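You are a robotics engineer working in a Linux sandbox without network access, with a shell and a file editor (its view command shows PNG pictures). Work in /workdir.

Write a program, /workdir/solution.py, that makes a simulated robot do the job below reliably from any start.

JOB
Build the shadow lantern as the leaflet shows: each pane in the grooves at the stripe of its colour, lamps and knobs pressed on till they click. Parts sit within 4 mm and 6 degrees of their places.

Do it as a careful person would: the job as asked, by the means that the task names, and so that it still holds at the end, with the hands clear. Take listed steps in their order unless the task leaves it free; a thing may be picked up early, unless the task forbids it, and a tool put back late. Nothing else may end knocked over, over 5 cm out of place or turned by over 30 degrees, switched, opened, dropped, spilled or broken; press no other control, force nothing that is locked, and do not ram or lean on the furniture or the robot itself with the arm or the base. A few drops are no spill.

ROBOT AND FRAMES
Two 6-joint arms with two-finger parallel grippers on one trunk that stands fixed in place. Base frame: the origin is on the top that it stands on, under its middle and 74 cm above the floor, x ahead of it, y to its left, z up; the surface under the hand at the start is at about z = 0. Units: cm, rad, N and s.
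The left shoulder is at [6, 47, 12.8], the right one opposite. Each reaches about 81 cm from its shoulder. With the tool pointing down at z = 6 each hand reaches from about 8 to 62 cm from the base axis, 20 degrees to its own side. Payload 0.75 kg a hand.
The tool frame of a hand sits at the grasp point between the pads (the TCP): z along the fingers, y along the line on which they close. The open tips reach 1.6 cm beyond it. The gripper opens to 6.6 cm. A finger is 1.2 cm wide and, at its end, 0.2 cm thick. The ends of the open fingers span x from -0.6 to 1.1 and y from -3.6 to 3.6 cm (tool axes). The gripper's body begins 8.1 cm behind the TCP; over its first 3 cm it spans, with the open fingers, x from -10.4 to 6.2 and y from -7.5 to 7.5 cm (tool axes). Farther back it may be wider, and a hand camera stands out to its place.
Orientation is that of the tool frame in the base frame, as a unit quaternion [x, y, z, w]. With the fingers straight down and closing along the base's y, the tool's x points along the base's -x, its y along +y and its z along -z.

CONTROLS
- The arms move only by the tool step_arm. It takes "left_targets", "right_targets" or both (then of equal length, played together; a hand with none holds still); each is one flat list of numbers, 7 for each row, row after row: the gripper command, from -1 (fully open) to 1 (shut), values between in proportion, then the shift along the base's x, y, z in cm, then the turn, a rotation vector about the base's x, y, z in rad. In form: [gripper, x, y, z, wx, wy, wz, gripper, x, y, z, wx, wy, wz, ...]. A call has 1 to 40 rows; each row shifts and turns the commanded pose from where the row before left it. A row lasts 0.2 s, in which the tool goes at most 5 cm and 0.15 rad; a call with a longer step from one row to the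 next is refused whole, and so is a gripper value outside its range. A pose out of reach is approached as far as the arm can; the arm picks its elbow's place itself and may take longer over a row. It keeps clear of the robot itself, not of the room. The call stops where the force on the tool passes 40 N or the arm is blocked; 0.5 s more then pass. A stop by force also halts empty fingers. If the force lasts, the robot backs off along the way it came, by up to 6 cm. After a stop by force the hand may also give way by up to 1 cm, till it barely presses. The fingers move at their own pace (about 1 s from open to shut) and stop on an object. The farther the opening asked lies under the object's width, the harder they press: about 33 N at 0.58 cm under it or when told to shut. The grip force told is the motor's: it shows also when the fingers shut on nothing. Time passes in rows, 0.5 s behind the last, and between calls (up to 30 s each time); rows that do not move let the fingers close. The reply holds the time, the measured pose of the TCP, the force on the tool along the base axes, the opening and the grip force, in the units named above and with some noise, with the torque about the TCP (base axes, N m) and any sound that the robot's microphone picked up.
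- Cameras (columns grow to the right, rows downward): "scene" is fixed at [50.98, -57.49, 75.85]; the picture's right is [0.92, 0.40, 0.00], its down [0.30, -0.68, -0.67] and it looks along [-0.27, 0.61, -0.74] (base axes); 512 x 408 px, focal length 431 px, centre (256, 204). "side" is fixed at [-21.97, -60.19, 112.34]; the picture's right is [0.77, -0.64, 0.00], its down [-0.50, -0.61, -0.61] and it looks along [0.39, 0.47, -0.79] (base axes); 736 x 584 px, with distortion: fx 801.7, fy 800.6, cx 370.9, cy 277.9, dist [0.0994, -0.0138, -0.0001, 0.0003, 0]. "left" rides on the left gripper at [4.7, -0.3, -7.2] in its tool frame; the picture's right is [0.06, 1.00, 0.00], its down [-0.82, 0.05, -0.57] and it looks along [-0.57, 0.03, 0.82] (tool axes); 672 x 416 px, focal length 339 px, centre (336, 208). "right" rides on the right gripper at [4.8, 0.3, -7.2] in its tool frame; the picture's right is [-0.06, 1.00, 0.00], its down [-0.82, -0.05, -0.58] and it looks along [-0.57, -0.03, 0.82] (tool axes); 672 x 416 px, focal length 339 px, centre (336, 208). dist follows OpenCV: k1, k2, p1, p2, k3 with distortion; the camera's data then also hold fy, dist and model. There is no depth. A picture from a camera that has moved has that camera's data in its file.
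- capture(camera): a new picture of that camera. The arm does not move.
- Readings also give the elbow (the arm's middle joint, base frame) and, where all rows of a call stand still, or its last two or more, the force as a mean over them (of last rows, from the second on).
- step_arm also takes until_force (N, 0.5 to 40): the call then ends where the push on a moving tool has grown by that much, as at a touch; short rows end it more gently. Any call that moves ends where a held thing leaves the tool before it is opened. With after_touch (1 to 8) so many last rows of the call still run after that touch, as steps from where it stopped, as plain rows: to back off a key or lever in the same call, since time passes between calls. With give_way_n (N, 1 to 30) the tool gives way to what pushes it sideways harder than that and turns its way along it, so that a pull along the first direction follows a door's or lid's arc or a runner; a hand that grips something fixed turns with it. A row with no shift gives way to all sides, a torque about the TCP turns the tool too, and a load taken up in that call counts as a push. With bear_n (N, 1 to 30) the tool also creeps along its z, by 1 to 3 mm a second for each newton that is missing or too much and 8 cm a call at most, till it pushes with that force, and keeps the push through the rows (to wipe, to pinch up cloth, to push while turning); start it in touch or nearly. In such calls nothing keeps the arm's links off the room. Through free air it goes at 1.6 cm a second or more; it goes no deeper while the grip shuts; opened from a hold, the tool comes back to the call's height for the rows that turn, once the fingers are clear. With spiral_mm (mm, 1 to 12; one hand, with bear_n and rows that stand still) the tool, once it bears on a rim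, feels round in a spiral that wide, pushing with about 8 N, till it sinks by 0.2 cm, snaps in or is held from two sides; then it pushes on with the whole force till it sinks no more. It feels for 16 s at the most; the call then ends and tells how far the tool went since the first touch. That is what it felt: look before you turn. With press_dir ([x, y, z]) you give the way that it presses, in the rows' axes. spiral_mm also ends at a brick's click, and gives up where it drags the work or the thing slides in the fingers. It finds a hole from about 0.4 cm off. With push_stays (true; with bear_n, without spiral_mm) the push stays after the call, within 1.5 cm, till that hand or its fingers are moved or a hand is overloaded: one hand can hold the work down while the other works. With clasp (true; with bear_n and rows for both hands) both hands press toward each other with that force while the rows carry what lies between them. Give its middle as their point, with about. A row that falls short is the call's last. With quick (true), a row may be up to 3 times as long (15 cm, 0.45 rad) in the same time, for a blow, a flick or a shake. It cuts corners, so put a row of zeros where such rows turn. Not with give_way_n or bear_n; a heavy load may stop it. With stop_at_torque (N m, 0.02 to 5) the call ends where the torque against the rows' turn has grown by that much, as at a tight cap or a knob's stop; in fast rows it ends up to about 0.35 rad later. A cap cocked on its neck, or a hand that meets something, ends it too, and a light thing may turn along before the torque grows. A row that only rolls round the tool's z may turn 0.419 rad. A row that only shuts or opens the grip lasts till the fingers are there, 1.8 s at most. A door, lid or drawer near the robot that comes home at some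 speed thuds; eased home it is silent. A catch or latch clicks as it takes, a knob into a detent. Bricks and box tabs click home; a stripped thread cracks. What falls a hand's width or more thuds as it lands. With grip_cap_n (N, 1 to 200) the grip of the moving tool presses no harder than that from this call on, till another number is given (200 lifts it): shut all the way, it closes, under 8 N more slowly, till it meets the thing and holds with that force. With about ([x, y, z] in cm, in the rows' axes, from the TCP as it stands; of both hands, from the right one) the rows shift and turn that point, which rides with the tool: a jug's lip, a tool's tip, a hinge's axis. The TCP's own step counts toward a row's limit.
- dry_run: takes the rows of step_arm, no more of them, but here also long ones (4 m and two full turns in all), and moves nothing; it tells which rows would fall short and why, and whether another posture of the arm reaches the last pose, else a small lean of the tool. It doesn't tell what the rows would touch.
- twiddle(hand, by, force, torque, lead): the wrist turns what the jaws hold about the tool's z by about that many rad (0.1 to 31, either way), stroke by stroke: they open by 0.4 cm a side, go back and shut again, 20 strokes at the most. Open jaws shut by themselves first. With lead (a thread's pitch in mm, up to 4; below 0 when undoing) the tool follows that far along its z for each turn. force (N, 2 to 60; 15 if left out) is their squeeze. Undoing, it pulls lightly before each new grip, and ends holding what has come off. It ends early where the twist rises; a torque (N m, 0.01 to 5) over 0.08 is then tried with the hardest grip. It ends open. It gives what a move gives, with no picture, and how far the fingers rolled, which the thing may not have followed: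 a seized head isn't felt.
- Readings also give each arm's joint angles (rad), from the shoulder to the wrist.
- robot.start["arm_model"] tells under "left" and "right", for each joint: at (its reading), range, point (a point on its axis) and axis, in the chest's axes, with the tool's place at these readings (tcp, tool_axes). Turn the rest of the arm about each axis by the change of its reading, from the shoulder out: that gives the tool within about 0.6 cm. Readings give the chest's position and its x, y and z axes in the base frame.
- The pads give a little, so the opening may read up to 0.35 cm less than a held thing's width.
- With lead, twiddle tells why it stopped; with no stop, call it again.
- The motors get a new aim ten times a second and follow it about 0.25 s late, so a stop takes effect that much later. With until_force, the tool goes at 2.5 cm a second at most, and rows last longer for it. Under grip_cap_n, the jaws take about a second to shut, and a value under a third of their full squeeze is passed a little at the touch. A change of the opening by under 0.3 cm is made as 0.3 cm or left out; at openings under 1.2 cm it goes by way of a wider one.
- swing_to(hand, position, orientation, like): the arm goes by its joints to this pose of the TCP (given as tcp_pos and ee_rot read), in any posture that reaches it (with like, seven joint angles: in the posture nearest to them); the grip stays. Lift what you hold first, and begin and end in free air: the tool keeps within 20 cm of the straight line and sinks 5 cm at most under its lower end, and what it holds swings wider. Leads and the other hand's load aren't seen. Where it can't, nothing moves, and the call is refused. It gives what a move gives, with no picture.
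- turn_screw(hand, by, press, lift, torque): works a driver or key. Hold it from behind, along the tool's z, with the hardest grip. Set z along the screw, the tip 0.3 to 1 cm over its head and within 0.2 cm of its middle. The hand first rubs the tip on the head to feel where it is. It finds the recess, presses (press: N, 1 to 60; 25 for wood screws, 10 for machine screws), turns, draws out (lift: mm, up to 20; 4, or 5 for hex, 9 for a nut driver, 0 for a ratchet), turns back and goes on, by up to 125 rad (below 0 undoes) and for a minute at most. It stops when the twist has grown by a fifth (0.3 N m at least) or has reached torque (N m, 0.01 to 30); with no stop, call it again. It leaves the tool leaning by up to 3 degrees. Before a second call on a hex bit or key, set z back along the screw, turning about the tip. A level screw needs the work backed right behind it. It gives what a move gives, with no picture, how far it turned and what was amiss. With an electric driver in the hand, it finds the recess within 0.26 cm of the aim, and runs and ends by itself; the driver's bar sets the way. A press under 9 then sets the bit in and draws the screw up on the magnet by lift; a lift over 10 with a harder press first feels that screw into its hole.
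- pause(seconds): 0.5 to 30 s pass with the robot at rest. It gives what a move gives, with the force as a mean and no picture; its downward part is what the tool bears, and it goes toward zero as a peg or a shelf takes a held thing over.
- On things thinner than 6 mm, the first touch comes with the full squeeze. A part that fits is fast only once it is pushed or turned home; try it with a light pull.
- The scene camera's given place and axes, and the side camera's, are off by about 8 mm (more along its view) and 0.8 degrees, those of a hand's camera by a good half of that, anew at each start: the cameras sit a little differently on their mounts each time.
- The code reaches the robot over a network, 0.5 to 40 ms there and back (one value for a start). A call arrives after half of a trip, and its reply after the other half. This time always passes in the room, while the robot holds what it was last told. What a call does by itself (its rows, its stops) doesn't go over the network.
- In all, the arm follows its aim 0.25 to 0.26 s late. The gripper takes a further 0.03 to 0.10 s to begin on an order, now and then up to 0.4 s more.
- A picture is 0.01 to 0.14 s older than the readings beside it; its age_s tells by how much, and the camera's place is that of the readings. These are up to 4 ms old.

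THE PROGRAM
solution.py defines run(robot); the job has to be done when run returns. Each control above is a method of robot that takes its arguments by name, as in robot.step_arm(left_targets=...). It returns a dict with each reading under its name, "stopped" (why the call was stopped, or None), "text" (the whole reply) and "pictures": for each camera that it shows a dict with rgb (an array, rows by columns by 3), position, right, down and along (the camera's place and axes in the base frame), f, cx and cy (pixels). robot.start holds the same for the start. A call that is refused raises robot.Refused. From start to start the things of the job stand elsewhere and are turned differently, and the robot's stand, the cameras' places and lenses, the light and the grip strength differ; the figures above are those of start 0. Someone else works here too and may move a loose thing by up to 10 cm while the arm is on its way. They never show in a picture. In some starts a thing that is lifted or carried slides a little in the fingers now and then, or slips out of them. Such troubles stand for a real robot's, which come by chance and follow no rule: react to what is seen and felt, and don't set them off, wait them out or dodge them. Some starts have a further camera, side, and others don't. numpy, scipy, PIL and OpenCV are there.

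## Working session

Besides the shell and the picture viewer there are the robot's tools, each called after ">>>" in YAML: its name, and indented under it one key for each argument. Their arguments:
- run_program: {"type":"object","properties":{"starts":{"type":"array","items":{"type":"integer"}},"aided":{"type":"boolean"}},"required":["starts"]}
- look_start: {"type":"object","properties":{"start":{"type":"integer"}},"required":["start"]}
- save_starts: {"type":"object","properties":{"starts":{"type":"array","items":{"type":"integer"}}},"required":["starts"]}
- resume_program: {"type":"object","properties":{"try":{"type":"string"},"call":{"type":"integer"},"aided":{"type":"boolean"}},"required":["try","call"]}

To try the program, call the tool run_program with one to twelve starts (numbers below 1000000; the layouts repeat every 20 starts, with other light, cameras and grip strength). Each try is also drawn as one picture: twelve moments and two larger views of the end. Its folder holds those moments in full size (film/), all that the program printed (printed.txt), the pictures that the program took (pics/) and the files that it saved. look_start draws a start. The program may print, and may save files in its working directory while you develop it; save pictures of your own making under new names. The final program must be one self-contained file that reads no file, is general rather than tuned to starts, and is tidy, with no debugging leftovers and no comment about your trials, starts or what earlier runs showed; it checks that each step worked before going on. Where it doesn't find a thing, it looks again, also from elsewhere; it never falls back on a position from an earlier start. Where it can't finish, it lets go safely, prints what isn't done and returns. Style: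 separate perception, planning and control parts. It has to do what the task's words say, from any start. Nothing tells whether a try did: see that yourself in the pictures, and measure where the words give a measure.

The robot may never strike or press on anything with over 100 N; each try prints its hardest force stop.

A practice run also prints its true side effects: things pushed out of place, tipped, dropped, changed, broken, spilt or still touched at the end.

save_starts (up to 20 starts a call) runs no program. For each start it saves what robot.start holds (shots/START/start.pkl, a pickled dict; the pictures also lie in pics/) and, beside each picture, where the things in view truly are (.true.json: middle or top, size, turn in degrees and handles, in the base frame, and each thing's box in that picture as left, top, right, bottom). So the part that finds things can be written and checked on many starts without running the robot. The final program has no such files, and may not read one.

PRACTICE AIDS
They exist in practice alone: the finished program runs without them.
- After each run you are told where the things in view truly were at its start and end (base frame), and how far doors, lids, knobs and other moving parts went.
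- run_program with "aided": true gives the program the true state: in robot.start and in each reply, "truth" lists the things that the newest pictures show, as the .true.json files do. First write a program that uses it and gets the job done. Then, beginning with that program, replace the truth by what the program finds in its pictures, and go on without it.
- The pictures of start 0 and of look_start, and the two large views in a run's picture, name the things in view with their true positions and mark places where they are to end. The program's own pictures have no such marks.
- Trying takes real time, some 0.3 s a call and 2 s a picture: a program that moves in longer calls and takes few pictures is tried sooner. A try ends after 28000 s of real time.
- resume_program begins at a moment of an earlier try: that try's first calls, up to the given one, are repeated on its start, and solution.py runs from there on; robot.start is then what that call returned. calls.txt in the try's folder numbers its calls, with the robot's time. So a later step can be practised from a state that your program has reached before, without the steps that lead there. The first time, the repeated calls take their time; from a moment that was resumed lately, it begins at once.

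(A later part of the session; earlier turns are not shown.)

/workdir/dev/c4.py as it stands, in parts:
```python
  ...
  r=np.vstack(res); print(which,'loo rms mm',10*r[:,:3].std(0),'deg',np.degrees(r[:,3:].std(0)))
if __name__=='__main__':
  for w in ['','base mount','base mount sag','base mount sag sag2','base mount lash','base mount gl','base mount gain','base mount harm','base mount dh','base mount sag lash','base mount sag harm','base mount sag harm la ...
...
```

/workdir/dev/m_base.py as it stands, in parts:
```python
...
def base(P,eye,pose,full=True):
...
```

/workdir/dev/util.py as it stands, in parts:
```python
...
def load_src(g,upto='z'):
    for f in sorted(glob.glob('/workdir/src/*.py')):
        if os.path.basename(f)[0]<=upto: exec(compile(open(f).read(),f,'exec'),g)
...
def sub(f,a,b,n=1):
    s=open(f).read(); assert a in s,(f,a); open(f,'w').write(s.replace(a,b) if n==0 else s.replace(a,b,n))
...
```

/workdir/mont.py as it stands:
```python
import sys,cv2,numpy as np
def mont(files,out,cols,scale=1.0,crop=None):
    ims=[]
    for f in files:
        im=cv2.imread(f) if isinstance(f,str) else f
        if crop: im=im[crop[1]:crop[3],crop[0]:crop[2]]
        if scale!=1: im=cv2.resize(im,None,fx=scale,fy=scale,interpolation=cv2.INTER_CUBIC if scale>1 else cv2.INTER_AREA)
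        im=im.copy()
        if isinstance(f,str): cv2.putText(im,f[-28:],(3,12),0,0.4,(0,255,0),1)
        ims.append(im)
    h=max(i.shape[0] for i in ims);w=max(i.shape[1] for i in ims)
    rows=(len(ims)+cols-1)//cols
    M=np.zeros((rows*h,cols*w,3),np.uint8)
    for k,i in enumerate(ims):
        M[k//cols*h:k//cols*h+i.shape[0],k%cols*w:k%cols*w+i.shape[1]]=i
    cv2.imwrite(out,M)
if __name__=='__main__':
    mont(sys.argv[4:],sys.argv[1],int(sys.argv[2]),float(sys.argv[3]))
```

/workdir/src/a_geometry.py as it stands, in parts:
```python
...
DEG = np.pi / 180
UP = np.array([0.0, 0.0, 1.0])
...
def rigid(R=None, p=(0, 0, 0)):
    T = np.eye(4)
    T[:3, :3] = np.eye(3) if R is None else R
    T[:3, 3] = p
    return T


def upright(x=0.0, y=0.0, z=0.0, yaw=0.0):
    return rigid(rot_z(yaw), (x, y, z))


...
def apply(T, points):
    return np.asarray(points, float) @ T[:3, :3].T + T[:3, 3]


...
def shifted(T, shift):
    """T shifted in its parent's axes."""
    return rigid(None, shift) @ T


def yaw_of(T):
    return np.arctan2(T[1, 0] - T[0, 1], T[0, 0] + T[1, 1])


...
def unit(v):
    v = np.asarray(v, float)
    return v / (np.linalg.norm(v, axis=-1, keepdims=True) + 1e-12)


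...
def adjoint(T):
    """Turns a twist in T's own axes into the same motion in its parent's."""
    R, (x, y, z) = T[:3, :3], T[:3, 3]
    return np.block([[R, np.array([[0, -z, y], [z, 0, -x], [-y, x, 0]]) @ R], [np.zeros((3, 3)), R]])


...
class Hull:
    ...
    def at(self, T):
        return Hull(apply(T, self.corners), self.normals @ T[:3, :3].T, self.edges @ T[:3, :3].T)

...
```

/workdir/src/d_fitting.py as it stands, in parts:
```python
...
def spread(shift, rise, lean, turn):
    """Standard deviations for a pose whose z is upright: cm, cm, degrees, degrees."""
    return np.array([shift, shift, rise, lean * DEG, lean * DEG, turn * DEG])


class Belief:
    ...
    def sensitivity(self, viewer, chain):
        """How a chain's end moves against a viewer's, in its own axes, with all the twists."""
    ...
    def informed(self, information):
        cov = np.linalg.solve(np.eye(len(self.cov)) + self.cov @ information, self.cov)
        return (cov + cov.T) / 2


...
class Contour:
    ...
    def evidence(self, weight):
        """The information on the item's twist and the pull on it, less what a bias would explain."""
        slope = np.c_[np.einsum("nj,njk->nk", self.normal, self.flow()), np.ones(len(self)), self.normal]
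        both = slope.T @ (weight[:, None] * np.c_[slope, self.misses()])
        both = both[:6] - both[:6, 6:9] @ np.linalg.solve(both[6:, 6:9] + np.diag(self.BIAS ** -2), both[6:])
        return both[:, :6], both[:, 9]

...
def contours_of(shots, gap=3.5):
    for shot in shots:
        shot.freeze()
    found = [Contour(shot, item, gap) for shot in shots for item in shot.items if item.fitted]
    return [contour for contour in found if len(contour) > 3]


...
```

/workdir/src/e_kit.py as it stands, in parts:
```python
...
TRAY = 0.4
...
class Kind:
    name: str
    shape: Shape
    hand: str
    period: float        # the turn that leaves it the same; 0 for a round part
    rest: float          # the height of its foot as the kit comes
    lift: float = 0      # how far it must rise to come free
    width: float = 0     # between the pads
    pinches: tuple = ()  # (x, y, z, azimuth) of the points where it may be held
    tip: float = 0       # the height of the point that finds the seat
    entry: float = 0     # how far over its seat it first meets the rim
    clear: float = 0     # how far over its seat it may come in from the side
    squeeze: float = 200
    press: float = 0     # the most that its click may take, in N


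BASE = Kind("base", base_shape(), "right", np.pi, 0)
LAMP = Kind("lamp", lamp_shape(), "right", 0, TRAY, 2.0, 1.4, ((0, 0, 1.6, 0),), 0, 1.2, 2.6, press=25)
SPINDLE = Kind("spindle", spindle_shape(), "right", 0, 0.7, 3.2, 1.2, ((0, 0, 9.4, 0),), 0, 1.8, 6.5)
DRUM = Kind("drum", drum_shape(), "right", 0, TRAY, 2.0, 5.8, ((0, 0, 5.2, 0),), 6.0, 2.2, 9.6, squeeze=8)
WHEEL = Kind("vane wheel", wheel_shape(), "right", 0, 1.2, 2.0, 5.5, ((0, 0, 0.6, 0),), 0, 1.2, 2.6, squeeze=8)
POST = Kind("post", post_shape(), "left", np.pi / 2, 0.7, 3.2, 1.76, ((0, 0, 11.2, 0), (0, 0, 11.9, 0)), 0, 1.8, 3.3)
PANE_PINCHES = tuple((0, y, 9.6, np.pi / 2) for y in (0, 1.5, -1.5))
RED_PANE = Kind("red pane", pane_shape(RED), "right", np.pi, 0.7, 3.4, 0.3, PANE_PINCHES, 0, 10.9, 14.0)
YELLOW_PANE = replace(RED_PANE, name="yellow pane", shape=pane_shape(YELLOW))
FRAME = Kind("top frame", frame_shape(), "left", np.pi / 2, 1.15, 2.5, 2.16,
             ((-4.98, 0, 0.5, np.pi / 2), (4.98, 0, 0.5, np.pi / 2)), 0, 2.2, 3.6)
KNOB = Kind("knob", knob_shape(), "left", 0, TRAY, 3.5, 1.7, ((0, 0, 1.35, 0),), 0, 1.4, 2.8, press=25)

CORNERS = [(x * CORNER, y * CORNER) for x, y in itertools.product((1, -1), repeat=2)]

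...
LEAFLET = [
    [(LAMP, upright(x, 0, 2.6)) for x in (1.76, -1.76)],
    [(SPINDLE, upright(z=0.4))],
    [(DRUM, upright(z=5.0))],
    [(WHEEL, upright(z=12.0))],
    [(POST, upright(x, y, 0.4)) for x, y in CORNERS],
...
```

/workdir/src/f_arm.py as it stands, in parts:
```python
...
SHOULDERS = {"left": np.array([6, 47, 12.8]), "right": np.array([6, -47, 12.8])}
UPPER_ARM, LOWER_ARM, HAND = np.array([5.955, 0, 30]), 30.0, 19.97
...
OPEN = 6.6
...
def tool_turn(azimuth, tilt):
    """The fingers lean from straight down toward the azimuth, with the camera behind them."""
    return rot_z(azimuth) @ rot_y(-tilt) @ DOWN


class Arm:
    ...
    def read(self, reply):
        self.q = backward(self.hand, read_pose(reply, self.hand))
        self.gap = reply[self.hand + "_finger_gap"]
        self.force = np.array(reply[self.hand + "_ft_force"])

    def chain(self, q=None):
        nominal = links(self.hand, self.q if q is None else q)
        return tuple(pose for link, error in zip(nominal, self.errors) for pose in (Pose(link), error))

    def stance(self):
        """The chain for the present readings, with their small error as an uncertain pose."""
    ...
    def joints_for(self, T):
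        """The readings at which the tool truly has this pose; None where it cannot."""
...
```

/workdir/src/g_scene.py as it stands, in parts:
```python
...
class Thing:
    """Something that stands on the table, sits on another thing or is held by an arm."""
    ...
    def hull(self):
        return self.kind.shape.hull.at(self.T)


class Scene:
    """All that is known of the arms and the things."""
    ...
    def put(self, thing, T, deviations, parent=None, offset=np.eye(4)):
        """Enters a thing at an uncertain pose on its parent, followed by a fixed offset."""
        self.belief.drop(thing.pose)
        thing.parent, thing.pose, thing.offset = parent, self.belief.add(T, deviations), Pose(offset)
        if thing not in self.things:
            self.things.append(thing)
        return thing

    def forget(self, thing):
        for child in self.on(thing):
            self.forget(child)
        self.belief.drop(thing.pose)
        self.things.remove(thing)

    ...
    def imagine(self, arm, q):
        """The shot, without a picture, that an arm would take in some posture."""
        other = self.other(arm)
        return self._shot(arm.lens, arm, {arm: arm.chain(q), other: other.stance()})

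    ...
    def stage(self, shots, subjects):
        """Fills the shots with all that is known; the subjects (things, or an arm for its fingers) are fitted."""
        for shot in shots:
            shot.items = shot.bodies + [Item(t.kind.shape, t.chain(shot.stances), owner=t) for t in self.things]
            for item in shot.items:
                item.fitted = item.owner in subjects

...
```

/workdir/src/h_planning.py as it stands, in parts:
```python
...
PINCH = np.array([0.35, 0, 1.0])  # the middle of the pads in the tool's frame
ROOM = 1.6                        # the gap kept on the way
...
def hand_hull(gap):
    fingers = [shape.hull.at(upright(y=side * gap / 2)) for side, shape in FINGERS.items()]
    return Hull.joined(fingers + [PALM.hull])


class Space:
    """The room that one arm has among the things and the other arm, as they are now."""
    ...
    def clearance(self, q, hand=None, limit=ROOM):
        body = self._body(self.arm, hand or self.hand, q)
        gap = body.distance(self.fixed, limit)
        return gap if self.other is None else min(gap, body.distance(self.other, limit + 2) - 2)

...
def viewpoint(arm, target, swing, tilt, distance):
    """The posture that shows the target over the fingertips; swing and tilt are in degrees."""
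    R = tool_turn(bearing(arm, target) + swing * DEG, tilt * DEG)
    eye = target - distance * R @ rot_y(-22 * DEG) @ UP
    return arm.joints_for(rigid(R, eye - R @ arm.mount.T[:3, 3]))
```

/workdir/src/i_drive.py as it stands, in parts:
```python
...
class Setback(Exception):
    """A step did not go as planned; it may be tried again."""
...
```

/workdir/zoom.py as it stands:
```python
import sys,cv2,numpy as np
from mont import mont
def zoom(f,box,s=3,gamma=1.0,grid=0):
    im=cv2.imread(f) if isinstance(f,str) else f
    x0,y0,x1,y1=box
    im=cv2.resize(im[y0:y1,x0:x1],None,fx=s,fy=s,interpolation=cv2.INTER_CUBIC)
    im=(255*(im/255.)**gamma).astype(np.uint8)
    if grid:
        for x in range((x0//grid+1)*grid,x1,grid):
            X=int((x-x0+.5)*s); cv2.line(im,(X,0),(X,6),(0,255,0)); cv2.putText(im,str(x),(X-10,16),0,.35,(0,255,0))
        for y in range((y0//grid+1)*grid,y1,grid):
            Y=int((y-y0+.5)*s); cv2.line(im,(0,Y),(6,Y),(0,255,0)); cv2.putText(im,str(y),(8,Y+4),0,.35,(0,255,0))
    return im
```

>>> run_program:
  starts: [0,3,17]
  aided: true

```text
start 0: the program ran to its end; ended at 102 s after 30 calls; force stops 0; side effects: none; picture: runs/009_start0/film.png
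truly, at the start (base frame, cm): lantern base middle [31.1, -4.4, 1.9], turned 171.0 degrees; bamboo spindle middle [37.0, -34.5, 7.2], turned -90.0 degrees; picture drum middle [28.0, -34.5, 3.9], turned -90.0 degrees; vane wheel middle [19.0, -33.5, 1.7], turned -90.0 degrees; lantern post middle [39.5, 25.0, 8.2], turned -90.0 degrees; lantern post middle [39.5, 20.0, 8.2], turned -90.0 degrees; lantern post middle [39.5, 15.0, 8.2], turned -90.0 degrees; lantern post middle [39.5, 10.0, 8.2], turned -90.0 degrees; red lantern pane middle [24.9, -23.0, 6.1], turned -90.0 degrees; yellow lantern pane middle [29.9, -23.0, 6.1], turned -90.0 degrees; red lantern pane middle [34.9, -23.0, 6.1], turned -90.0 degrees; yellow lantern pane middle [39.9, -23.0, 6.1], turned -90.0 degrees; lantern top frame middle [24.5, 12.8, 1.6], turned -90.0 degrees; little lamp middle [18.0, -19.0, 1.8], turned -90.0 degrees; little lamp middle [18.0, -23.5, 1.8], turned -90.0 degrees; gold knob middle [18.5, 26.0, 1.7], turned -90.0 degrees
truly, at the end (base frame, cm): lantern base middle [31.1, -4.4, 1.9], turned 171.0 degrees; bamboo spindle middle [37.0, -34.5, 7.2], turned -90.0 degrees; picture drum middle [28.0, -34.5, 3.9], turned -90.0 degrees; vane wheel middle [19.0, -33.5, 1.7], turned -90.0 degrees; lantern post middle [39.5, 25.0, 8.2], turned -90.0 degrees; lantern post middle [39.5, 20.0, 8.2], turned -90.0 degrees; lantern post middle [39.5, 15.0, 8.2], turned -90.0 degrees; lantern post middle [39.5, 10.0, 8.2], turned -90.0 degrees; red lantern pane middle [24.9, -23.0, 6.1], turned -90.0 degrees; yellow lantern pane middle [29.9, -23.0, 6.1], turned -90.0 degrees; red lantern pane middle [34.9, -23.0, 6.1], turned -90.0 degrees; yellow lantern pane middle [39.9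, -23.0, 6.1], turned -90.0 degrees; lantern top frame middle [24.5, 12.8, 1.6], turned -90.0 degrees; little lamp middle [18.0, -19.0, 1.8], turned -90.0 degrees; little lamp middle [18.0, -23.5, 1.8], turned -90.0 degrees; gold knob middle [18.5, 26.0, 1.7], turned -90.0 degrees
time 165.95146203041077 22

start 3: the program ran to its end; ended at 91 s after 30 calls; force stops 0; side effects: none; picture: runs/009_start3/film.png
truly, at the start (base frame, cm): lantern base middle [36.1, -0.7, 1.9], turned 0.0 degrees; bamboo spindle middle [41.7, -31.2, 7.2], turned -91.0 degrees; picture drum middle [32.7, -31.1, 3.9], turned -91.0 degrees; vane wheel middle [23.7, -30.0, 1.7], turned -91.0 degrees; lantern post middle [44.5, 30.0, 8.2], turned -90.0 degrees; lantern post middle [44.5, 25.0, 8.2], turned -90.0 degrees; lantern post middle [44.5, 20.0, 8.2], turned -90.0 degrees; lantern post middle [44.5, 15.0, 8.2], turned -90.0 degrees; red lantern pane middle [29.8, -19.6, 6.1], turned -91.0 degrees; yellow lantern pane middle [34.8, -19.6, 6.1], turned -91.0 degrees; red lantern pane middle [39.8, -19.7, 6.1], turned -91.0 degrees; yellow lantern pane middle [44.8, -19.7, 6.1], turned -91.0 degrees; lantern top frame middle [29.5, 17.8, 1.6], turned -90.0 degrees; little lamp middle [22.9, -15.5, 1.8], turned -91.0 degrees; little lamp middle [22.9, -20.0, 1.8], turned -91.0 degrees; gold knob middle [23.5, 31.0, 1.7], turned -90.0 degrees
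truly, at the end (base frame, cm): lantern base middle [36.1, -0.7, 1.9], turned 0.0 degrees; bamboo spindle middle [41.7, -31.2, 7.2], turned -91.0 degrees; picture drum middle [32.7, -31.1, 3.9], turned -91.0 degrees; vane wheel middle [23.7, -30.0, 1.7], turned -91.0 degrees; lantern post middle [44.5, 30.0, 8.2], turned -90.0 degrees; lantern post middle [44.5, 25.0, 8.2], turned -90.0 degrees; lantern post middle [44.5, 20.0, 8.2], turned -90.0 degrees; lantern post middle [44.5, 15.0, 8.2], turned -90.0 degrees; red lantern pane middle [29.8, -19.6, 6.1], turned -91.0 degrees; yellow lantern pane middle [34.8, -19.6, 6.1], turned -91.0 degrees; red lantern pane middle [39.8, -19.7, 6.1], turned -91.0 degrees; yellow lantern pane middle [44.8, -19.7, 6.1], turned -91.0 degrees; lantern top frame middle [29.5, 17.8, 1.6], turned -90.0 degrees; little lamp middle [22.9, -15.5, 1.8], turned -91.0 degrees; little lamp middle [22.9, -20.0, 1.8], turned -91.0 degrees; gold knob middle [23.5, 31.0, 1.7], turned -90.0 degrees
time 153.47212600708008 22

start 17: the program ran to its end; ended at 98 s after 30 calls; force stops 0; side effects: none; picture: runs/009_start17/film.png
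truly, at the start (base frame, cm): lantern base middle [16.1, 0.5, 1.9], turned -83.0 degrees; bamboo spindle middle [31.4, -31.3, 7.2], turned -90.0 degrees; picture drum middle [22.4, -31.3, 3.9], turned -90.0 degrees; vane wheel middle [13.4, -30.2, 1.7], turned -90.0 degrees; lantern post middle [34.5, 30.0, 8.2], turned -90.0 degrees; lantern post middle [34.5, 25.0, 8.2], turned -90.0 degrees; lantern post middle [34.5, 20.0, 8.2], turned -90.0 degrees; lantern post middle [34.5, 15.0, 8.2], turned -90.0 degrees; red lantern pane middle [19.4, -19.8, 6.1], turned -90.0 degrees; yellow lantern pane middle [24.4, -19.8, 6.1], turned -90.0 degrees; red lantern pane middle [29.4, -19.8, 6.1], turned -90.0 degrees; yellow lantern pane middle [34.4, -19.8, 6.1], turned -90.0 degrees; lantern top frame middle [19.5, 17.8, 1.6], turned -90.0 degrees; little lamp middle [12.5, -15.7, 1.8], turned -90.0 degrees; little lamp middle [12.5, -20.2, 1.8], turned -90.0 degrees; gold knob middle [13.5, 31.0, 1.7], turned -90.0 degrees
truly, at the end (base frame, cm): lantern base middle [16.1, 0.5, 1.9], turned -83.0 degrees; bamboo spindle middle [31.4, -31.3, 7.2], turned -90.0 degrees; picture drum middle [22.4, -31.3, 3.9], turned -90.0 degrees; vane wheel middle [13.4, -30.2, 1.7], turned -90.0 degrees; lantern post middle [34.5, 30.0, 8.2], turned -90.0 degrees; lantern post middle [34.5, 25.0, 8.2], turned -90.0 degrees; lantern post middle [34.5, 20.0, 8.2], turned -90.0 degrees; lantern post middle [34.5, 15.0, 8.2], turned -90.0 degrees; red lantern pane middle [19.4, -19.8, 6.1], turned -90.0 degrees; yellow lantern pane middle [24.4, -19.8, 6.1], turned -90.0 degrees; red lantern pane middle [29.4, -19.8, 6.1], turned -90.0 degrees; yellow lantern pane middle [34.4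, -19.8, 6.1], turned -90.0 degrees; lantern top frame middle [19.5, 17.8, 1.6], turned -90.0 degrees; little lamp middle [12.5, -15.7, 1.8], turned -90.0 degrees; little lamp middle [12.5, -20.2, 1.8], turned -90.0 degrees; gold knob middle [13.5, 31.0, 1.7], turned -90.0 degrees
time 163.31437730789185 22
```

```bash
cd /workdir; cat runs/009_start0/out.txt | head -120
```

```text
right fingers [ 0.99 96.  ]
    base [30.7 -4.5] 0.5 0.96 388
right fingers [ 0.94 96.  ]
right base [  0.94 363.  ]
right fingers [ 0.9 96. ]
right base [  0.98 424.  ]
    pane rack [ 32.2 -22.8] 0.68 0.86 1021
       [('red pane', array([  0.97, 229.  ])), ('yellow pane', array([  0.76, 180.  ])), ('red pane', array([  0.97, 121.  ])), ('yellow pane', array([  0.99, 113.  ]))]
    spindle block [ 37.2 -34.5] 0.71 0.92 304
       [('spindle', array([  0.96, 212.  ]))]
    drum [ 27.7 -34.5] 0.68 0.97 240
    vane wheel [ 18.7 -33.6] 0.66 0.91 208
    lamp [ 17.8 -23.4] 0.71 0.92 87
    lamp [ 17.8 -18.9] 0.68 0.92 78
left fingers [ 0.96 96.  ]
left base [  1. 390.]
left fingers [ 0.9 96. ]
left base [  0.94 404.  ]
left fingers [ 0.92 96.  ]
left base [  0.99 465.  ]
    post rack [39.4 17.8] 0.55 0.95 2229
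       [('post', array([  0.98, 347.  ])), ('post', array([  0.94, 438.  ])), ('post', array([  0.98, 503.  ])), ('post', array([  0.97, 484.  ]))]
    top frame [24.6 13.3] 0.77 0.95 661
    knob [24.4 22. ] 0.82 0.94 84
    knob [18.4 26.2] 0.81 0.86 86
    knob [18.4 22. ] 0.8 0.89 74
    knob [24.4 26.2] 0.8 0.84 76
base [31.03 -4.28  1.92] 170.7
pane rack [ 32.37 -22.99   1.51] -0.3
red pane [ 24.81 -22.95   5.99] -0.1
yellow pane [ 29.8  -22.95   6.01] -0.3
red pane [ 34.83 -23.     6.03] -0.2
yellow pane [ 39.83 -23.02   6.09] 0.2
spindle block [ 36.92 -34.53   1.37] -0.1
spindle [ 36.91 -34.53   7.03] -0.1
drum [ 27.85 -34.51   3.91] -0.0
vane wheel [ 18.83 -33.54   1.71] -0.0
lamp [ 17.83 -23.45   1.8 ] -0.0
lamp [ 17.85 -18.93   1.78] 0.0
post rack [39.39 17.83  1.4 ] 90.1
post [39.42 10.32  8.11] 90.3
post [39.39 15.32  8.13] 90.0
post [39.39 20.32  8.13] 90.1
post [39.38 25.31  8.15] 89.8
top frame [24.41 13.14  1.57] 0.0
knob [24.4  21.82  1.6 ] 0.0
knob [18.4  26.28  1.6 ] -0.0
knob [18.42 21.82  1.62] 0.0
knob [24.4  26.32  1.63] 0.0
```

```bash
cd /workdir; cat >> src/h_planning.py <<'E'


def best_view(scene, observer, part, seat, subjects):
    """The posture from which a picture would tell most of where a held part is against its seat."""
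    space, belief, target = Space(scene, observer), scene.belief, apply(part.T, part.kind.tip * UP)
    best = misgiving(scene, part, belief.cov), None
    for swing, tilt, distance in itertools.product(range(-90, 91, 18), (8, 28, 46), (18, 23, 30)):
        q = viewpoint(observer, target, swing, tilt, distance + 4 * (part.kind.width != 0 and part.kind.span > 2))
        if q is None or space.clearance(q) < ROOM:
            continue
        shot = scene.imagine(observer, q)
        scene.stage([shot], subjects)
        information = np.zeros_like(belief.cov)
        for contour in contours_of([shot], gap=7):
            link = belief.sensitivity(shot.chain, contour.item.chain)
            information += link.T @ contour.evidence(np.full(len(contour), 0.8))[0] @ link
        doubt = misgiving(scene, part, belief.informed(information))
        if doubt < best[0]:
            best = doubt, q
    return best[1]


def misgiving(scene, part, cov):
    """How unsure the place of a held part's leading points is against the base, in cm."""
    stances = {arm: arm.stance() for arm in scene.arms.values()}
    link = scene.belief.sensitivity(scene.base.chain(), part.chain(stances))
    motion = part.kind.gauge @ link
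    return np.sqrt(np.trace(motion @ cov @ motion.T))


@dataclass
class Plan:
    part: Thing
    turn: float       # about the part's axis: the side from which it is taken
    pinch: np.ndarray  # the pads' middle and the tool's axes, in the part's frame so turned
    seat: np.ndarray   # on the base, turned to suit the arm
    cost: float

    def grasp(self):
        return self.part.T @ upright(yaw=self.turn) @ self.pinch @ rigid(None, -PINCH)


def backed(T, distance):
    """A tool pose drawn back and up."""
    return shifted(T, distance * unit(UP - 1.5 * T[:3, 2]))


def effort(space, hand, poses):
    """How awkward these tool poses are: near things, near the end of the reach, or with a twisted wrist."""
    cost = 0
    for T in poses:
        q = space.arm.joints_for(T)
        gap = -1 if q is None else space.clearance(q, hand)
        if gap < 0.1:
            return np.inf
        cost = max(cost, 1.5 * max(0, 1.3 - gap) ** 2 + 6 * max(0, 1.0 - q[2]) ** 2 + 0.4 * q[3] ** 2 + 0.05 * q[5] ** 2)
    return cost


def plan_move(scene, parts, seat):
    """The part and the grasp that serve best both where the part stands and at the seat."""
    kind = parts[0].kind
    arm, plans = scene.arms[kind.hand], []
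    turns = np.arange(0, 6.28, kind.period or 20 * DEG)
    spaces = {part: Space(scene, arm, [part], alone=True) for part in parts}
    wide, narrow = hand_hull(kind.opening), hand_hull(kind.release)
    for (x, y, z, azimuth), tilt in itertools.product(kind.pinches, range(0, 56, 5)):
        pinch = rigid(tool_turn(azimuth, tilt * DEG), (x, y, z))
        holds = [upright(yaw=turn) @ pinch @ rigid(None, -PINCH) for turn in turns]
        placing = [effort(spaces[parts[0]], narrow, [shifted(T, kind.clear * UP), T, backed(T, 2), backed(T, 5)])
                   for T in scene.base.T @ seat @ holds]
        for part in parts if np.isfinite(min(placing)) else ():
            taking = [effort(spaces[part], wide, [T, backed(T, 3), backed(T, 6), shifted(T, kind.lift * UP)])
                      for T in part.T @ holds]
            cost = min(placing) + min(taking) + (tilt / 45) ** 2 + 0.05 * kind.pinches.index((x, y, z, azimuth))
            plans.append(Plan(part, turns[np.argmin(taking)], pinch, seat @ upright(yaw=turns[np.argmin(placing)]), cost))
    best = min(plans, key=lambda plan: plan.cost, default=None)
    if best is None or np.isinf(best.cost):
        raise Setback(f"no grasp of the {kind.name} suits its seat")
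    return best
E
python3 - <<'E'
import sys; sys.path.insert(0,'dev')
from util import sub
sub('src/e_kit.py','''    press: float = 0     # the most that its click may take, in N
''','''    press: float = 0     # the most that its click may take, in N
    span: float = 0      # from its axis to the points that must find the seat

    @property
    def opening(self):
        return min(OPEN, self.width + 1.6)

    @property
    def release(self):
        return min(OPEN, self.width + 1.0)

    @property
    def gauge(self):
        """Turns a twist of the part into errors in cm that matter at its seat."""
        sway = adjoint(rigid(None, -self.tip * UP))
        return np.diag([1, 1, 0.3, 1.0, 1.0, self.span]) @ sway
''')
sub('src/e_kit.py','0, 1.8, 3.3)','0, 1.8, 3.3, span=0.9)')
sub('src/e_kit.py','0, 10.9, 14.0)','0, 10.9, 14.0, span=4.3)')
sub('src/e_kit.py','0, 2.2, 3.6)','0, 2.2, 3.6, span=6.9)')
sub('src/h_planning.py','4 * (part.kind.width != 0 and part.kind.span > 2)','part.kind.span / 2')
E
cat >> dev/util.py <<'E'
def load_all(g):
    load_src(g); exec(compile(open('/workdir/dev/harness.py').read(),'harness','exec'),g)
E
cat > dev/t3.py <<'E'
from util import *; load_all(globals())
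import time
# kinematic rehearsal on true layouts
NAMES={'lantern base':BASE,'bamboo spindle':SPINDLE,'picture drum':DRUM,'vane wheel':WHEEL,'lantern post':POST,'red lantern pane':RED_PANE,'yellow lantern pane':YELLOW_PANE,'lantern top frame':FRAME,'little lamp':LAMP,'gold knob':KNOB}
def true_scene(n):
    class R: pass
    r=R(); r.start=pickle.load(open(f'shots/{n}/start.pkl','rb')); sc=Scene(r); seen={}
    for f in glob.glob(f'shots/{n}/pics/*.true.json'):
        for t in json.load(open(f))['things']:
            if t['name'] in NAMES: seen[t['name'],tuple(t['centre'])]=t
    for t in seen.values():
        k=NAMES[t['name']]; yaw=t['yaw']*DEG+(np.pi/2 if 'pane' in t['name'] else 0)
        th=sc.put(Thing(k),upright(*t['centre'][:2],k.rest,yaw),spread(.05,.05,.2,.3))
        if k is BASE: sc.base=th
        if k is FRAME: fr=th
    for th in [t for t in sc.things if t.kind is KNOB]: sc.forget(th)
    for x,y in itertools.product((-6,0),(8.7,13.2)): sc.put(Thing(KNOB),fr.T@upright(yaw=np.pi/2)@upright(x,y,TRAY-FRAME.rest),spread(.05,.05,.2,.3))
    sc.surveyed=True; sc.depth=max(t.hull().high[:,0].max() for t in sc.things); return sc
if __name__=='__main__':
  for n in map(int,sys.argv[1:]):
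    sc=true_scene(n); out=[]; t0=time.time()
    for step in LEAFLET:
        for kind,seat in sorted(step,key=lambda s:-np.linalg.norm((sc.base.T@s[1])[:3,3]-SHOULDERS[s[0].hand])):
            parts=[t for t in sc.things if t.kind is kind and t.parent is None]
            try:
                p=plan_move(sc,parts,seat); a=sc.arms[kind.hand]
                q=a.joints_for(shifted(sc.base.T@p.seat@p.pinch@rigid(None,-PINCH),kind.clear*UP))
                out.append(f"{kind.name[:3]} {np.degrees(np.arccos(-p.pinch[2,2])):.0f}/{p.cost:.1f}"); part=p.part
            except Setback as e: out.append(f'{kind.name} FAIL'); part=parts[0]
            except IndexError: out.append('none'); continue
            sc.put(part,seat,spread(.05,.05,.2,.3),sc.base)
    print(n,sc.base.T[:2,3],round(np.degrees(yaw_of(sc.base.T))),' '.join(out),round(time.time()-t0),flush=True)
E
(python3 dev/t3.py 0 1 2 3 4 5 6 7 8 9 > /tmp/a.txt 2>&1 & python3 dev/t3.py 10 11 12 13 14 15 16 17 18 19 > /tmp/b.txt 2>&1; wait); cat /tmp/a.txt /tmp/b.txt
```

```text
0 [31.1 -4.4] 171 lam 0/0.5 lam 0/0.5 spi 0/0.0 dru 5/0.0 van 0/1.4 pos 35/1.6 pos 20/0.5 pos 20/0.4 pos 5/0.1 red 35/2.4 yel 15/0.9 yel 15/0.9 red 15/1.0 top 5/2.6 kno 30/3.0 kno 20/2.1 kno 15/1.9 kno 0/1.2 8
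1 [19.8 -4.7] -4 lam 0/0.4 lam 0/0.5 spi 0/0.0 dru 0/0.0 van 0/1.5 pos 25/0.5 pos 15/0.2 pos 5/0.1 pos 0/0.0 red 15/1.0 yel 15/0.9 yel 15/0.9 red 15/1.0 top 0/2.5 kno 20/2.3 kno 15/1.9 kno 0/1.2 kno 0/1.2 9
2 [25.2 -3.9] -95 lam 0/0.4 lam 0/0.5 spi 0/0.0 dru 0/0.0 van 0/1.5 pos 25/0.8 pos 15/0.2 pos 5/0.1 pos 0/0.0 yel 25/1.7 red 15/0.9 red 15/0.9 yel 15/1.0 top 5/2.6 kno 25/2.4 kno 15/1.9 kno 5/1.4 kno 0/1.2 9
3 [36.1 -0.7] 0 lam 5/0.5 lam 0/0.5 spi 15/0.1 dru 15/0.2 van 10/1.8 pos 30/1.3 pos 20/0.4 pos 15/0.2 pos 0/0.0 red 50/4.2 yel 30/1.9 yel 15/0.9 red 15/0.9 top 0/2.5 kno 25/2.9 kno 20/2.1 kno 10/1.7 kno 0/1.2 7
4 [19.1 -6.3] -92 lam 0/0.4 lam 0/0.4 spi 0/0.0 dru 0/0.0 van 0/1.4 pos 25/0.6 pos 20/0.4 pos 5/0.1 pos 0/0.0 yel 15/1.0 red 15/0.9 red 15/0.9 yel 15/1.0 top 0/2.5 kno 25/2.4 kno 20/2.1 kno 5/1.4 kno 0/1.2 9
5 [20.4 -4.9] -89 lam 0/0.4 lam 0/0.5 spi 0/0.0 dru 0/0.0 van 0/1.4 pos 25/0.5 pos 15/0.3 pos 5/0.1 pos 0/0.0 yel 15/1.0 red 15/0.9 red 15/0.9 yel 15/1.0 top 0/2.5 kno 20/2.3 kno 15/2.0 kno 0/1.2 kno 0/1.2 9
6 [30.9 -5.6] -178 lam 0/0.5 lam 0/0.5 spi 0/0.0 dru 0/0.0 van 0/1.5 pos 35/1.4 pos 25/0.6 pos 15/0.2 pos 5/0.0 red 20/1.2 yel 15/0.9 yel 15/0.9 red 15/1.0 top 5/2.7 kno 30/3.1 kno 25/2.4 kno 10/1.8 kno 5/1.4 8
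7 [25.9 -4.1] -85 lam 0/0.4 lam 0/0.5 spi 0/0.0 dru 0/0.0 van 0/1.5 pos 25/0.6 pos 20/0.4 pos 5/0.1 pos 0/0.0 yel 20/1.0 red 15/0.9 red 15/0.9 yel 15/1.0 top 5/2.6 kno 25/2.4 kno 20/2.1 kno 5/1.4 kno 0/1.2 9
8 [30.6  0.2] -8 lam 0/0.5 lam 0/0.5 spi 10/0.1 dru 15/0.1 van 0/1.6 pos 25/0.6 pos 10/0.2 pos 5/0.1 pos 0/0.0 red pane FAIL yel 20/0.9 yel 15/0.9 red 15/1.0 top 0/2.4 kno 20/2.2 kno 10/1.6 kno 5/1.4 kno 0/1.2 9
9 [24.5 -5. ] -8 lam 0/0.5 lam 0/0.5 spi 0/0.0 dru 0/0.0 van 0/1.4 pos 30/0.9 pos 20/0.3 pos 10/0.1 pos 10/0.2 red 20/1.4 yel 15/0.9 yel 15/0.9 red 15/1.0 top 0/2.5 kno 25/2.5 kno 15/2.0 kno 5/1.5 kno 0/1.2 9
10 [27.  -5.2] -96 lam 0/0.4 lam 0/0.5 spi 0/0.0 dru 0/0.0 van 0/1.5 pos 30/1.1 pos 20/0.4 pos 10/0.2 pos 0/0.0 yel 20/1.5 red 15/0.9 red 15/0.9 yel 15/1.0 top 0/2.5 kno 25/2.8 kno 20/2.1 kno 10/1.7 kno 0/1.2 9
11 [22.1 -0.6] -98 lam 0/0.4 lam 0/0.4 spi 0/0.0 dru 5/0.0 van 0/1.5 pos 15/0.3 pos 10/0.1 pos 0/0.1 pos 5/0.0 yellow pane FAIL red 20/0.8 red 15/0.9 yel 15/1.0 top 0/2.4 kno 15/1.9 kno 5/1.4 kno 0/1.2 kno 0/1.2 10
12 [28.1 -4.3] -102 lam 0/0.4 lam 0/0.4 spi 0/0.0 dru 0/0.0 van 0/1.4 pos 30/1.3 pos 20/0.4 pos 15/0.2 pos 0/0.0 yel 35/2.4 red 15/0.9 red 15/0.9 yel 15/1.0 top 0/2.5 kno 25/2.7 kno 15/2.0 kno 10/1.7 kno 0/1.2 9
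13 [21.  -5.6] -80 lam 0/0.4 lam 0/0.4 spi 0/0.0 dru 0/0.0 van 0/1.4 pos 25/0.5 pos 20/0.4 pos 5/0.0 pos 0/0.0 yel 15/1.0 red 15/0.9 red 15/0.9 yel 15/1.0 top 0/2.5 kno 25/2.3 kno 20/2.2 kno 0/1.2 kno 0/1.2 9
14 [25.2 -1.2] -90 lam 0/0.5 lam 0/0.5 spi 0/0.0 dru 5/0.0 van 0/1.4 pos 20/0.4 pos 10/0.2 pos 0/0.1 pos 0/0.0 yel 35/2.3 red 15/0.9 red 15/0.9 yel 15/1.0 top 0/2.4 kno 20/2.1 kno 10/1.7 kno 0/1.2 kno 0/1.2 9
15 [19.3 -4.7] -96 lam 0/0.4 lam 0/0.4 spi 0/0.0 dru 0/0.0 van 0/1.5 pos 25/0.5 pos 15/0.2 pos 5/0.1 pos 0/0.0 yel 15/1.0 red 15/0.9 red 15/0.9 yel 15/1.0 top 0/2.5 kno 20/2.2 kno 15/1.9 kno 0/1.2 kno 0/1.2 9
16 [22.3 -0.4] -18 lam 0/0.4 lam 0/0.5 spi 0/0.0 dru 5/0.0 van 0/1.3 pos 20/0.4 pos 5/0.1 pos 0/0.1 pos 0/0.1 red pane FAIL yel 20/0.8 yel 15/0.9 red 15/1.0 top 0/2.4 kno 15/1.9 kno 0/1.4 kno 0/1.2 kno 0/1.2 10
17 [16.1  0.5] -83 lam 0/0.4 lam 0/0.4 spi 0/0.0 dru 0/0.0 van 0/1.5 pos 10/0.1 pos 30/1.2 pos 0/0.0 pos 35/2.7 yellow pane FAIL red 15/0.8 red 15/0.9 yel 10/1.0 top 0/2.4 kno 5/1.5 kno 10/1.7 kno 0/1.2 kno 15/2.9 9
18 [22.9 -5.7] -95 lam 0/0.4 lam 0/0.4 spi 0/0.0 dru 0/0.0 van 0/1.5 pos 30/0.9 pos 20/0.4 pos 10/0.1 pos 0/0.0 yel 15/1.0 red 15/0.9 red 15/0.9 yel 15/1.0 top 0/2.5 kno 25/2.5 kno 20/2.1 kno 5/1.5 kno 0/1.2 9
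19 [31.  -0.2] 94 lam 0/0.5 lam 0/0.5 spi 10/0.1 dru 15/0.1 van 0/1.6 pos 25/0.5 pos 15/0.2 pos 5/0.1 pos 0/0.0 yel 40/2.7 red 20/1.3 red 15/0.9 yel 15/1.0 top 0/2.5 kno 20/2.3 kno 15/1.9 kno 0/1.3 kno 0/1.2 9
```

```bash
cd /workdir; cat > dev/t4.py <<'E'
from t3 import *
for n in (8,11,16,17,3):
    sc=true_scene(n); a=sc.arms['right']
    for step in LEAFLET[:5]:
        for kind,seat in step: sc.put([t for t in sc.things if t.kind is kind and t.parent is None][0],seat,spread(.05,.05,.2,.3),sc.base)
    kind,seat=max(LEAFLET[5],key=lambda s:np.linalg.norm((sc.base.T@s[1])[:3,3]-SHOULDERS['right']))
    sp=Space(sc,a,alone=True); print(n,(sc.base.T@seat)[:3,3]); hh=hand_hull(1.3)
    for turn in (0,np.pi):
      for y in (0,-1.5,-3):
        o=[]
        for tilt in (20,30,40,50,60,70):
            T=sc.base.T@seat@upright(yaw=turn)@rigid(tool_turn(np.pi/2,tilt*DEG),(0,y,9.7))@rigid(None,-PINCH)
            w=lambda h:np.linalg.norm(T[:3,3]+h*UP-HAND*T[:3,2]-SHOULDERS['right'])
            o.append('%d: %.1f %.1f c%.1f %.1f'%(tilt,w(14),w(11.7),hh.at(T).distance(sp.fixed,2),hh.at(shifted(T,2*UP)).distance(sp.fixed,2)))
        print('  az',round(np.degrees(np.arctan2(T[1,2],T[0,2]))),y,' | '.join(o))
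E
python3 dev/t4.py
```

```text
8 [31.283  5.062  2.22 ]
  az 172 0 20: 68.7 67.7 c0.4 1.2 | 30: 69.3 68.3 c0.5 1.2 | 40: 69.7 68.8 c0.5 1.1 | 50: 69.9 69.0 c0.2 1.1 | 60: 69.9 69.1 c0.2 0.9 | 70: 69.7 69.0 c-0.1 0.6
  az 172 -1.5 20: 69.3 68.2 c0.8 1.5 | 30: 69.9 68.9 c0.4 1.3 | 40: 70.4 69.5 c0.1 0.9 | 50: 70.6 69.8 c0.1 0.7 | 60: 70.7 69.9 c0.1 0.7 | 70: 70.5 69.9 c-1.5 -0.7
  az 172 -3 20: 69.9 68.8 c-0.1 0.6 | 30: 70.6 69.6 c-0.1 0.6 | 40: 71.1 70.2 c-0.1 0.6 | 50: 71.4 70.6 c-0.1 0.5 | 60: 71.5 70.7 c-0.1 0.4 | 70: 71.3 70.7 c-2.8 -2.0
  az -8 0 20: 65.1 64.0 c0.4 1.2 | 30: 63.9 62.8 c0.5 1.2 | 40: 62.6 61.6 c0.5 1.1 | 50: 61.3 60.3 c0.2 1.1 | 60: 60.0 59.2 c0.2 0.9 | 70: 58.8 58.1 c0.2 0.6
  az -8 -1.5 20: 64.9 63.7 c0.8 1.4 | 30: 63.7 62.6 c0.4 1.1 | 40: 62.5 61.5 c0.1 0.9 | 50: 61.3 60.3 c0.1 0.7 | 60: 60.1 59.2 c0.1 0.7 | 70: 58.9 58.1 c0.1 0.3
  az -8 -3 20: 64.7 63.5 c-0.1 0.6 | 30: 63.6 62.5 c-0.1 0.6 | 40: 62.5 61.4 c-0.1 0.6 | 50: 61.3 60.3 c-0.1 0.5 | 60: 60.1 59.2 c-0.1 0.1 | 70: 59.0 58.2 c-0.8 -0.8
11 [22.783  4.262  2.22 ]
  az 172 0 20: 64.6 63.4 c0.4 1.2 | 30: 64.8 63.7 c0.5 1.2 | 40: 64.8 63.8 c0.5 1.1 | 50: 64.7 63.8 c0.2 1.0 | 60: 64.4 63.6 c0.2 0.9 | 70: 64.0 63.2 c0.2 0.6
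  az 172 -1.5 20: 65.0 63.8 c0.8 1.4 | 30: 65.2 64.2 c0.4 1.2 | 40: 65.3 64.3 c0.1 0.9 | 50: 65.3 64.4 c0.1 0.7 | 60: 65.0 64.2 c0.1 0.7 | 70: 64.6 64.0 c0.1 0.5
  az 172 -3 20: 65.4 64.3 c-0.1 0.6 | 30: 65.7 64.7 c-0.1 0.6 | 40: 65.9 64.9 c-0.1 0.6 | 50: 65.9 65.0 c-0.1 0.5 | 60: 65.7 64.9 c-0.1 0.4 | 70: 65.4 64.7 c-0.1 0.3
  az -8 0 20: 62.5 61.4 c0.4 1.2 | 30: 61.7 60.6 c0.5 1.2 | 40: 60.8 59.7 c-0.9 -0.9 | 50: 59.8 58.9 c-2.8 -2.8 | 60: 58.9 58.0 c-2.8 -2.8 | 70: 57.9 57.1 c-2.8 -2.8
  az -8 -1.5 20: 62.5 61.3 c0.8 1.4 | 30: 61.8 60.6 c0.4 0.7 | 40: 60.9 59.8 c-2.4 -2.4 | 50: 60.0 59.0 c-2.8 -2.8 | 60: 59.1 58.2 c-2.8 -2.8 | 70: 58.1 57.4 c-2.8 -2.8
  az -8 -3 20: 62.5 61.3 c-0.1 0.6 | 30: 61.8 60.7 c-0.8 -0.8 | 40: 61.1 60.0 c-2.8 -2.8 | 50: 60.2 59.2 c-2.8 -2.8 | 60: 59.4 58.5 c-2.8 -2.8 | 70: 58.4 57.7 c-2.8 -2.8
16 [23.817  4.27   2.22 ]
  az 162 0 20: 64.0 62.8 c0.4 1.2 | 30: 63.7 62.6 c0.5 1.2 | 40: 63.4 62.3 c0.5 1.1 | 50: 62.9 61.9 c0.2 1.1 | 60: 62.3 61.4 c0.2 0.9 | 70: 61.6 60.9 c-2.2 -1.4
  az 162 -1.5 20: 64.2 63.0 c0.8 1.5 | 30: 64.0 62.9 c0.4 1.3 | 40: 63.7 62.7 c0.1 0.9 | 50: 63.3 62.4 c0.1 0.7 | 60: 62.8 61.9 c-0.8 0.1 | 70: 62.1 61.4 c-3.5 -2.7
  az 162 -3 20: 64.4 63.3 c-0.1 0.6 | 30: 64.3 63.2 c-0.1 0.6 | 40: 64.1 63.1 c-0.1 0.6 | 50: 63.8 62.8 c-0.1 0.5 | 60: 63.3 62.4 c-2.1 -1.2 | 70: 62.7 62.0 c-4.8 -4.0
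  az -18 0 20: 63.7 62.6 c0.4 1.2 | 30: 63.4 62.3 c0.5 1.2 | 40: 62.9 61.9 c0.5 0.5 | 50: 62.3 61.4 c0.2 0.5 | 60: 61.7 60.8 c0.2 0.5 | 70: 60.9 60.2 c0.2 0.5
  az -18 -1.5 20: 63.9 62.7 c0.8 1.4 | 30: 63.6 62.5 c0.4 1.1 | 40: 63.2 62.2 c0.1 0.5 | 50: 62.7 61.7 c0.1 0.5 | 60: 62.1 61.2 c0.1 0.5 | 70: 61.4 60.7 c0.1 0.5
  az -18 -3 20: 64.1 62.9 c-0.1 0.6 | 30: 63.9 62.8 c-0.1 0.5 | 40: 63.5 62.5 c-0.1 0.5 | 50: 63.1 62.2 c-0.1 0.5 | 60: 62.5 61.7 c-0.1 0.4 | 70: 61.9 61.2 c-0.1 0.3
17 [15.502  5.373  2.22 ]
  az -173 0 20: 64.7 63.5 c0.4 1.2 | 30: 65.2 64.1 c0.5 1.2 | 40: 65.5 64.5 c0.5 1.1 | 50: 65.6 64.7 c0.2 1.0 | 60: 65.6 64.7 c0.2 0.9 | 70: 65.3 64.6 c0.2 0.6
  az -173 -1.5 20: 65.2 64.1 c0.8 1.4 | 30: 65.8 64.7 c0.4 1.2 | 40: 66.2 65.2 c0.1 0.9 | 50: 66.4 65.5 c0.1 0.7 | 60: 66.3 65.5 c0.1 0.7 | 70: 66.1 65.4 c0.1 0.5
  az -173 -3 20: 65.8 64.7 c-0.1 0.6 | 30: 66.4 65.4 c-0.1 0.6 | 40: 66.9 65.9 c-0.1 0.6 | 50: 67.1 66.2 c-0.1 0.5 | 60: 67.1 66.4 c-0.1 0.4 | 70: 67.0 66.3 c-0.1 0.3
  az 7 0 20: 61.2 60.0 c-1.3 -1.3 | 30: 60.0 58.9 c-4.8 -4.8 | 40: 58.8 57.7 c-6.3 -6.3 | 50: 57.5 56.5 c-6.6 -6.6 | 60: 56.2 55.3 c-6.8 -6.8 | 70: 55.0 54.2 c-7.0 -7.0
  az 7 -1.5 20: 61.0 59.8 c-2.8 -2.8 | 30: 59.9 58.7 c-6.1 -6.1 | 40: 58.7 57.6 c-6.5 -6.5 | 50: 57.5 56.5 c-6.8 -6.8 | 60: 56.3 55.3 c-7.0 -7.0 | 70: 55.1 54.3 c-7.2 -7.2
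  az 7 -3 20: 60.9 59.6 c-4.3 -4.3 | 30: 59.8 58.7 c-6.3 -6.3 | 40: 58.7 57.6 c-6.6 -6.6 | 50: 57.6 56.5 c-6.9 -6.9 | 60: 56.4 55.5 c-7.2 -7.2 | 70: 55.3 54.4 c-7.3 -7.3
3 [36.1   4.21  2.22]
  az 180 0 20: 71.2 70.2 c0.4 1.2 | 30: 72.4 71.4 c0.5 1.2 | 40: 73.2 72.3 c0.5 1.1 | 50: 73.9 73.1 c0.2 1.1 | 60: 74.2 73.5 c-1.4 -0.6 | 70: 74.3 73.7 c-4.2 -3.4
  az 180 -1.5 20: 72.0 71.0 c0.8 1.5 | 30: 73.2 72.2 c0.4 1.3 | 40: 74.1 73.2 c0.1 0.9 | 50: 74.8 74.0 c0.1 0.7 | 60: 75.2 74.5 c-2.8 -2.0 | 70: 75.3 74.7 c-5.6 -4.8
  az 180 -3 20: 72.8 71.8 c-0.1 0.6 | 30: 74.1 73.1 c-0.1 0.6 | 40: 75.0 74.2 c-0.1 0.6 | 50: 75.8 75.0 c-0.8 -0.0 | 60: 76.2 75.5 c-4.1 -3.3 | 70: 76.3 75.7 c-7.0 -6.1
  az 0 0 20: 65.2 64.1 c0.4 1.2 | 30: 63.3 62.2 c0.5 1.2 | 40: 61.4 60.4 c0.5 1.1 | 50: 59.6 58.6 c0.2 1.1 | 60: 57.8 56.9 c0.2 0.9 | 70: 56.2 55.4 c0.2 0.7
  az 0 -1.5 20: 64.7 63.5 c0.8 1.4 | 30: 62.9 61.7 c0.4 1.1 | 40: 61.0 60.0 c0.1 0.9 | 50: 59.2 58.2 c0.1 0.7 | 60: 57.5 56.6 c0.1 0.7 | 70: 55.9 55.1 c0.1 0.5
  az 0 -3 20: 64.2 63.0 c-0.1 0.6 | 30: 62.4 61.3 c-0.1 0.6 | 40: 60.7 59.6 c-0.1 0.6 | 50: 58.9 57.9 c-0.1 0.5 | 60: 57.2 56.3 c-0.1 0.4 | 70: 55.7 54.9 c-0.1 0.3
```

```bash
cd /workdir; python3 - <<'E'
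s=open('src/h_planning.py').read()
i=s.index('def plan_move'); s=s[:i]+'''def plans_for(scene, arm, parts, seat):
    """The grasps of one arm that serve both where a part stands and at the seat."""
    kind = parts[0].kind
    turns = np.arange(0, 6.28, kind.period or 20 * DEG)
    spaces = {part: Space(scene, arm, [part], alone=True) for part in parts}
    wide, narrow = hand_hull(kind.opening), hand_hull(kind.release)
    for (rank, (x, y, z, azimuth)), tilt in itertools.product(enumerate(kind.pinches), range(0, 61, 5)):
        pinch = rigid(tool_turn(azimuth, tilt * DEG), (x, y, z))
        holds = [upright(yaw=turn) @ pinch @ rigid(None, -PINCH) for turn in turns]
        placing = [effort(spaces[parts[0]], narrow, [shifted(T, kind.clear * UP), T, backed(T, 2), backed(T, 5)])
                   for T in scene.base.T @ seat @ holds]
        for part in parts if np.isfinite(min(placing)) else ():
            taking = [effort(spaces[part], wide, [T, backed(T, 3), backed(T, 6), shifted(T, kind.lift * UP)])
                      for T in part.T @ holds]
            cost = min(placing) + min(taking) + (tilt / 45) ** 2 + 0.05 * rank
            if np.isfinite(cost):
                yield Plan(arm, part, turns[np.argmin(taking)], pinch, seat @ upright(yaw=turns[np.argmin(placing)]), cost)


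def plan_move(scene, parts, seat):
    plans = [plan for arm in scene.arms.values() for plan in plans_for(scene, arm, parts, seat)]
    if not plans:
        raise Setback(f"no grasp of the {parts[0].kind.name} suits its seat")
    return min(plans, key=lambda plan: plan.cost)
'''
s=s.replace("class Plan:\n","class Plan:\n    arm: Arm\n")
open('src/h_planning.py','w').write(s)
s=open('dev/t3.py').read().replace("a=sc.arms[kind.hand]","a=p.arm").replace("{kind.name[:3]} {np","{kind.name[:3]}{'*' if a.hand!=kind.hand else ''} {np")
open('dev/t3.py','w').write(s)
E
(python3 dev/t3.py 0 3 8 11 6 > /tmp/a.txt 2>&1 & python3 dev/t3.py 12 14 16 17 19 > /tmp/b.txt 2>&1; wait); cat /tmp/a.txt /tmp/b.txt
```

```text
0 [31.1 -4.4] 171 lam 0/0.5 lam 0/0.5 spi 0/0.0 dru 5/0.0 van 0/1.4 pos* 40/1.5 pos 20/0.5 pos 20/0.4 pos 5/0.1 red 35/2.4 yel 15/0.9 yel 15/0.9 red 15/1.0 top 5/2.6 kno* 40/3.0 kno 20/2.1 kno 15/1.9 kno 0/1.2 13
3 [36.1 -0.7] 0 lam 5/0.5 lam 0/0.5 spi 15/0.1 dru 15/0.2 van 10/1.8 pos 30/1.3 pos 20/0.4 pos 15/0.2 pos 0/0.0 red* 45/3.6 yel 30/1.9 yel 15/0.9 red 15/1.0 top 0/2.5 kno 25/2.9 kno 20/2.1 kno 10/1.7 kno 0/1.2 11
8 [30.6  0.2] -8 lam 0/0.5 lam 0/0.5 spi 10/0.1 dru 15/0.1 van 0/1.6 pos 25/0.6 pos 10/0.2 pos 5/0.1 pos 0/0.0 red* 45/2.9 yel 20/0.9 yel 15/0.9 red 15/1.0 top 0/2.4 kno 20/2.2 kno 10/1.6 kno 5/1.4 kno 0/1.2 13
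11 [22.1 -0.6] -98 lam 0/0.4 lam 0/0.4 spi 0/0.0 dru 5/0.0 van 0/1.5 pos 15/0.3 pos 10/0.1 pos 0/0.1 pos 5/0.0 yellow pane FAIL red 20/0.8 red 15/0.9 yel 15/1.0 top 0/2.4 kno 15/1.9 kno 5/1.4 kno 0/1.2 kno 0/1.2 15
6 [30.9 -5.6] -178 lam 0/0.5 lam 0/0.5 spi 0/0.0 dru 0/0.0 van 0/1.5 pos 35/1.4 pos 25/0.6 pos 15/0.2 pos 5/0.0 red 20/1.2 yel 15/0.9 yel 15/0.9 red 15/1.0 top 5/2.7 kno 30/3.1 kno 25/2.4 kno 10/1.8 kno 5/1.4 12
12 [28.1 -4.3] -102 lam 0/0.4 lam 0/0.4 spi 0/0.0 dru 0/0.0 van 0/1.4 pos 30/1.3 pos 20/0.4 pos 15/0.2 pos 0/0.0 yel 35/2.4 red 15/0.9 red 15/0.9 yel 15/1.0 top 0/2.5 kno 25/2.7 kno 15/2.0 kno 10/1.7 kno 0/1.2 13
14 [25.2 -1.2] -90 lam 0/0.5 lam 0/0.5 spi 0/0.0 dru 5/0.0 van 0/1.4 pos 20/0.4 pos 10/0.2 pos 0/0.1 pos 0/0.0 yel 35/2.3 red 15/0.9 red 15/0.9 yel 15/1.0 top 0/2.4 kno 20/2.1 kno 10/1.7 kno 0/1.2 kno 0/1.2 14
16 [22.3 -0.4] -18 lam 0/0.4 lam 0/0.5 spi 0/0.0 dru 5/0.0 van 0/1.3 pos 20/0.4 pos 5/0.1 pos 0/0.1 pos 0/0.1 red* 40/2.3 yel 20/0.8 yel 15/0.9 red 15/1.0 top 0/2.4 kno 15/1.9 kno 0/1.4 kno 0/1.2 kno 0/1.2 14
17 [16.1  0.5] -83 lam 0/0.4 lam 0/0.4 spi 0/0.0 dru 0/0.0 van 0/1.5 pos 10/0.1 pos 30/1.2 pos 0/0.0 pos 35/2.7 yel* 45/2.7 red 15/0.8 red 15/0.9 yel 10/1.0 top 0/2.4 kno 5/1.5 kno 10/1.7 kno 0/1.2 kno 15/2.9 14
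19 [31.  -0.2] 94 lam 0/0.5 lam 0/0.5 spi 10/0.1 dru 15/0.1 van 0/1.6 pos 25/0.5 pos 15/0.2 pos 5/0.1 pos 0/0.0 yel 40/2.7 red 20/1.3 red 15/0.9 yel 15/1.0 top 0/2.5 kno 20/2.3 kno 15/1.9 kno 0/1.3 kno 0/1.2 13
```

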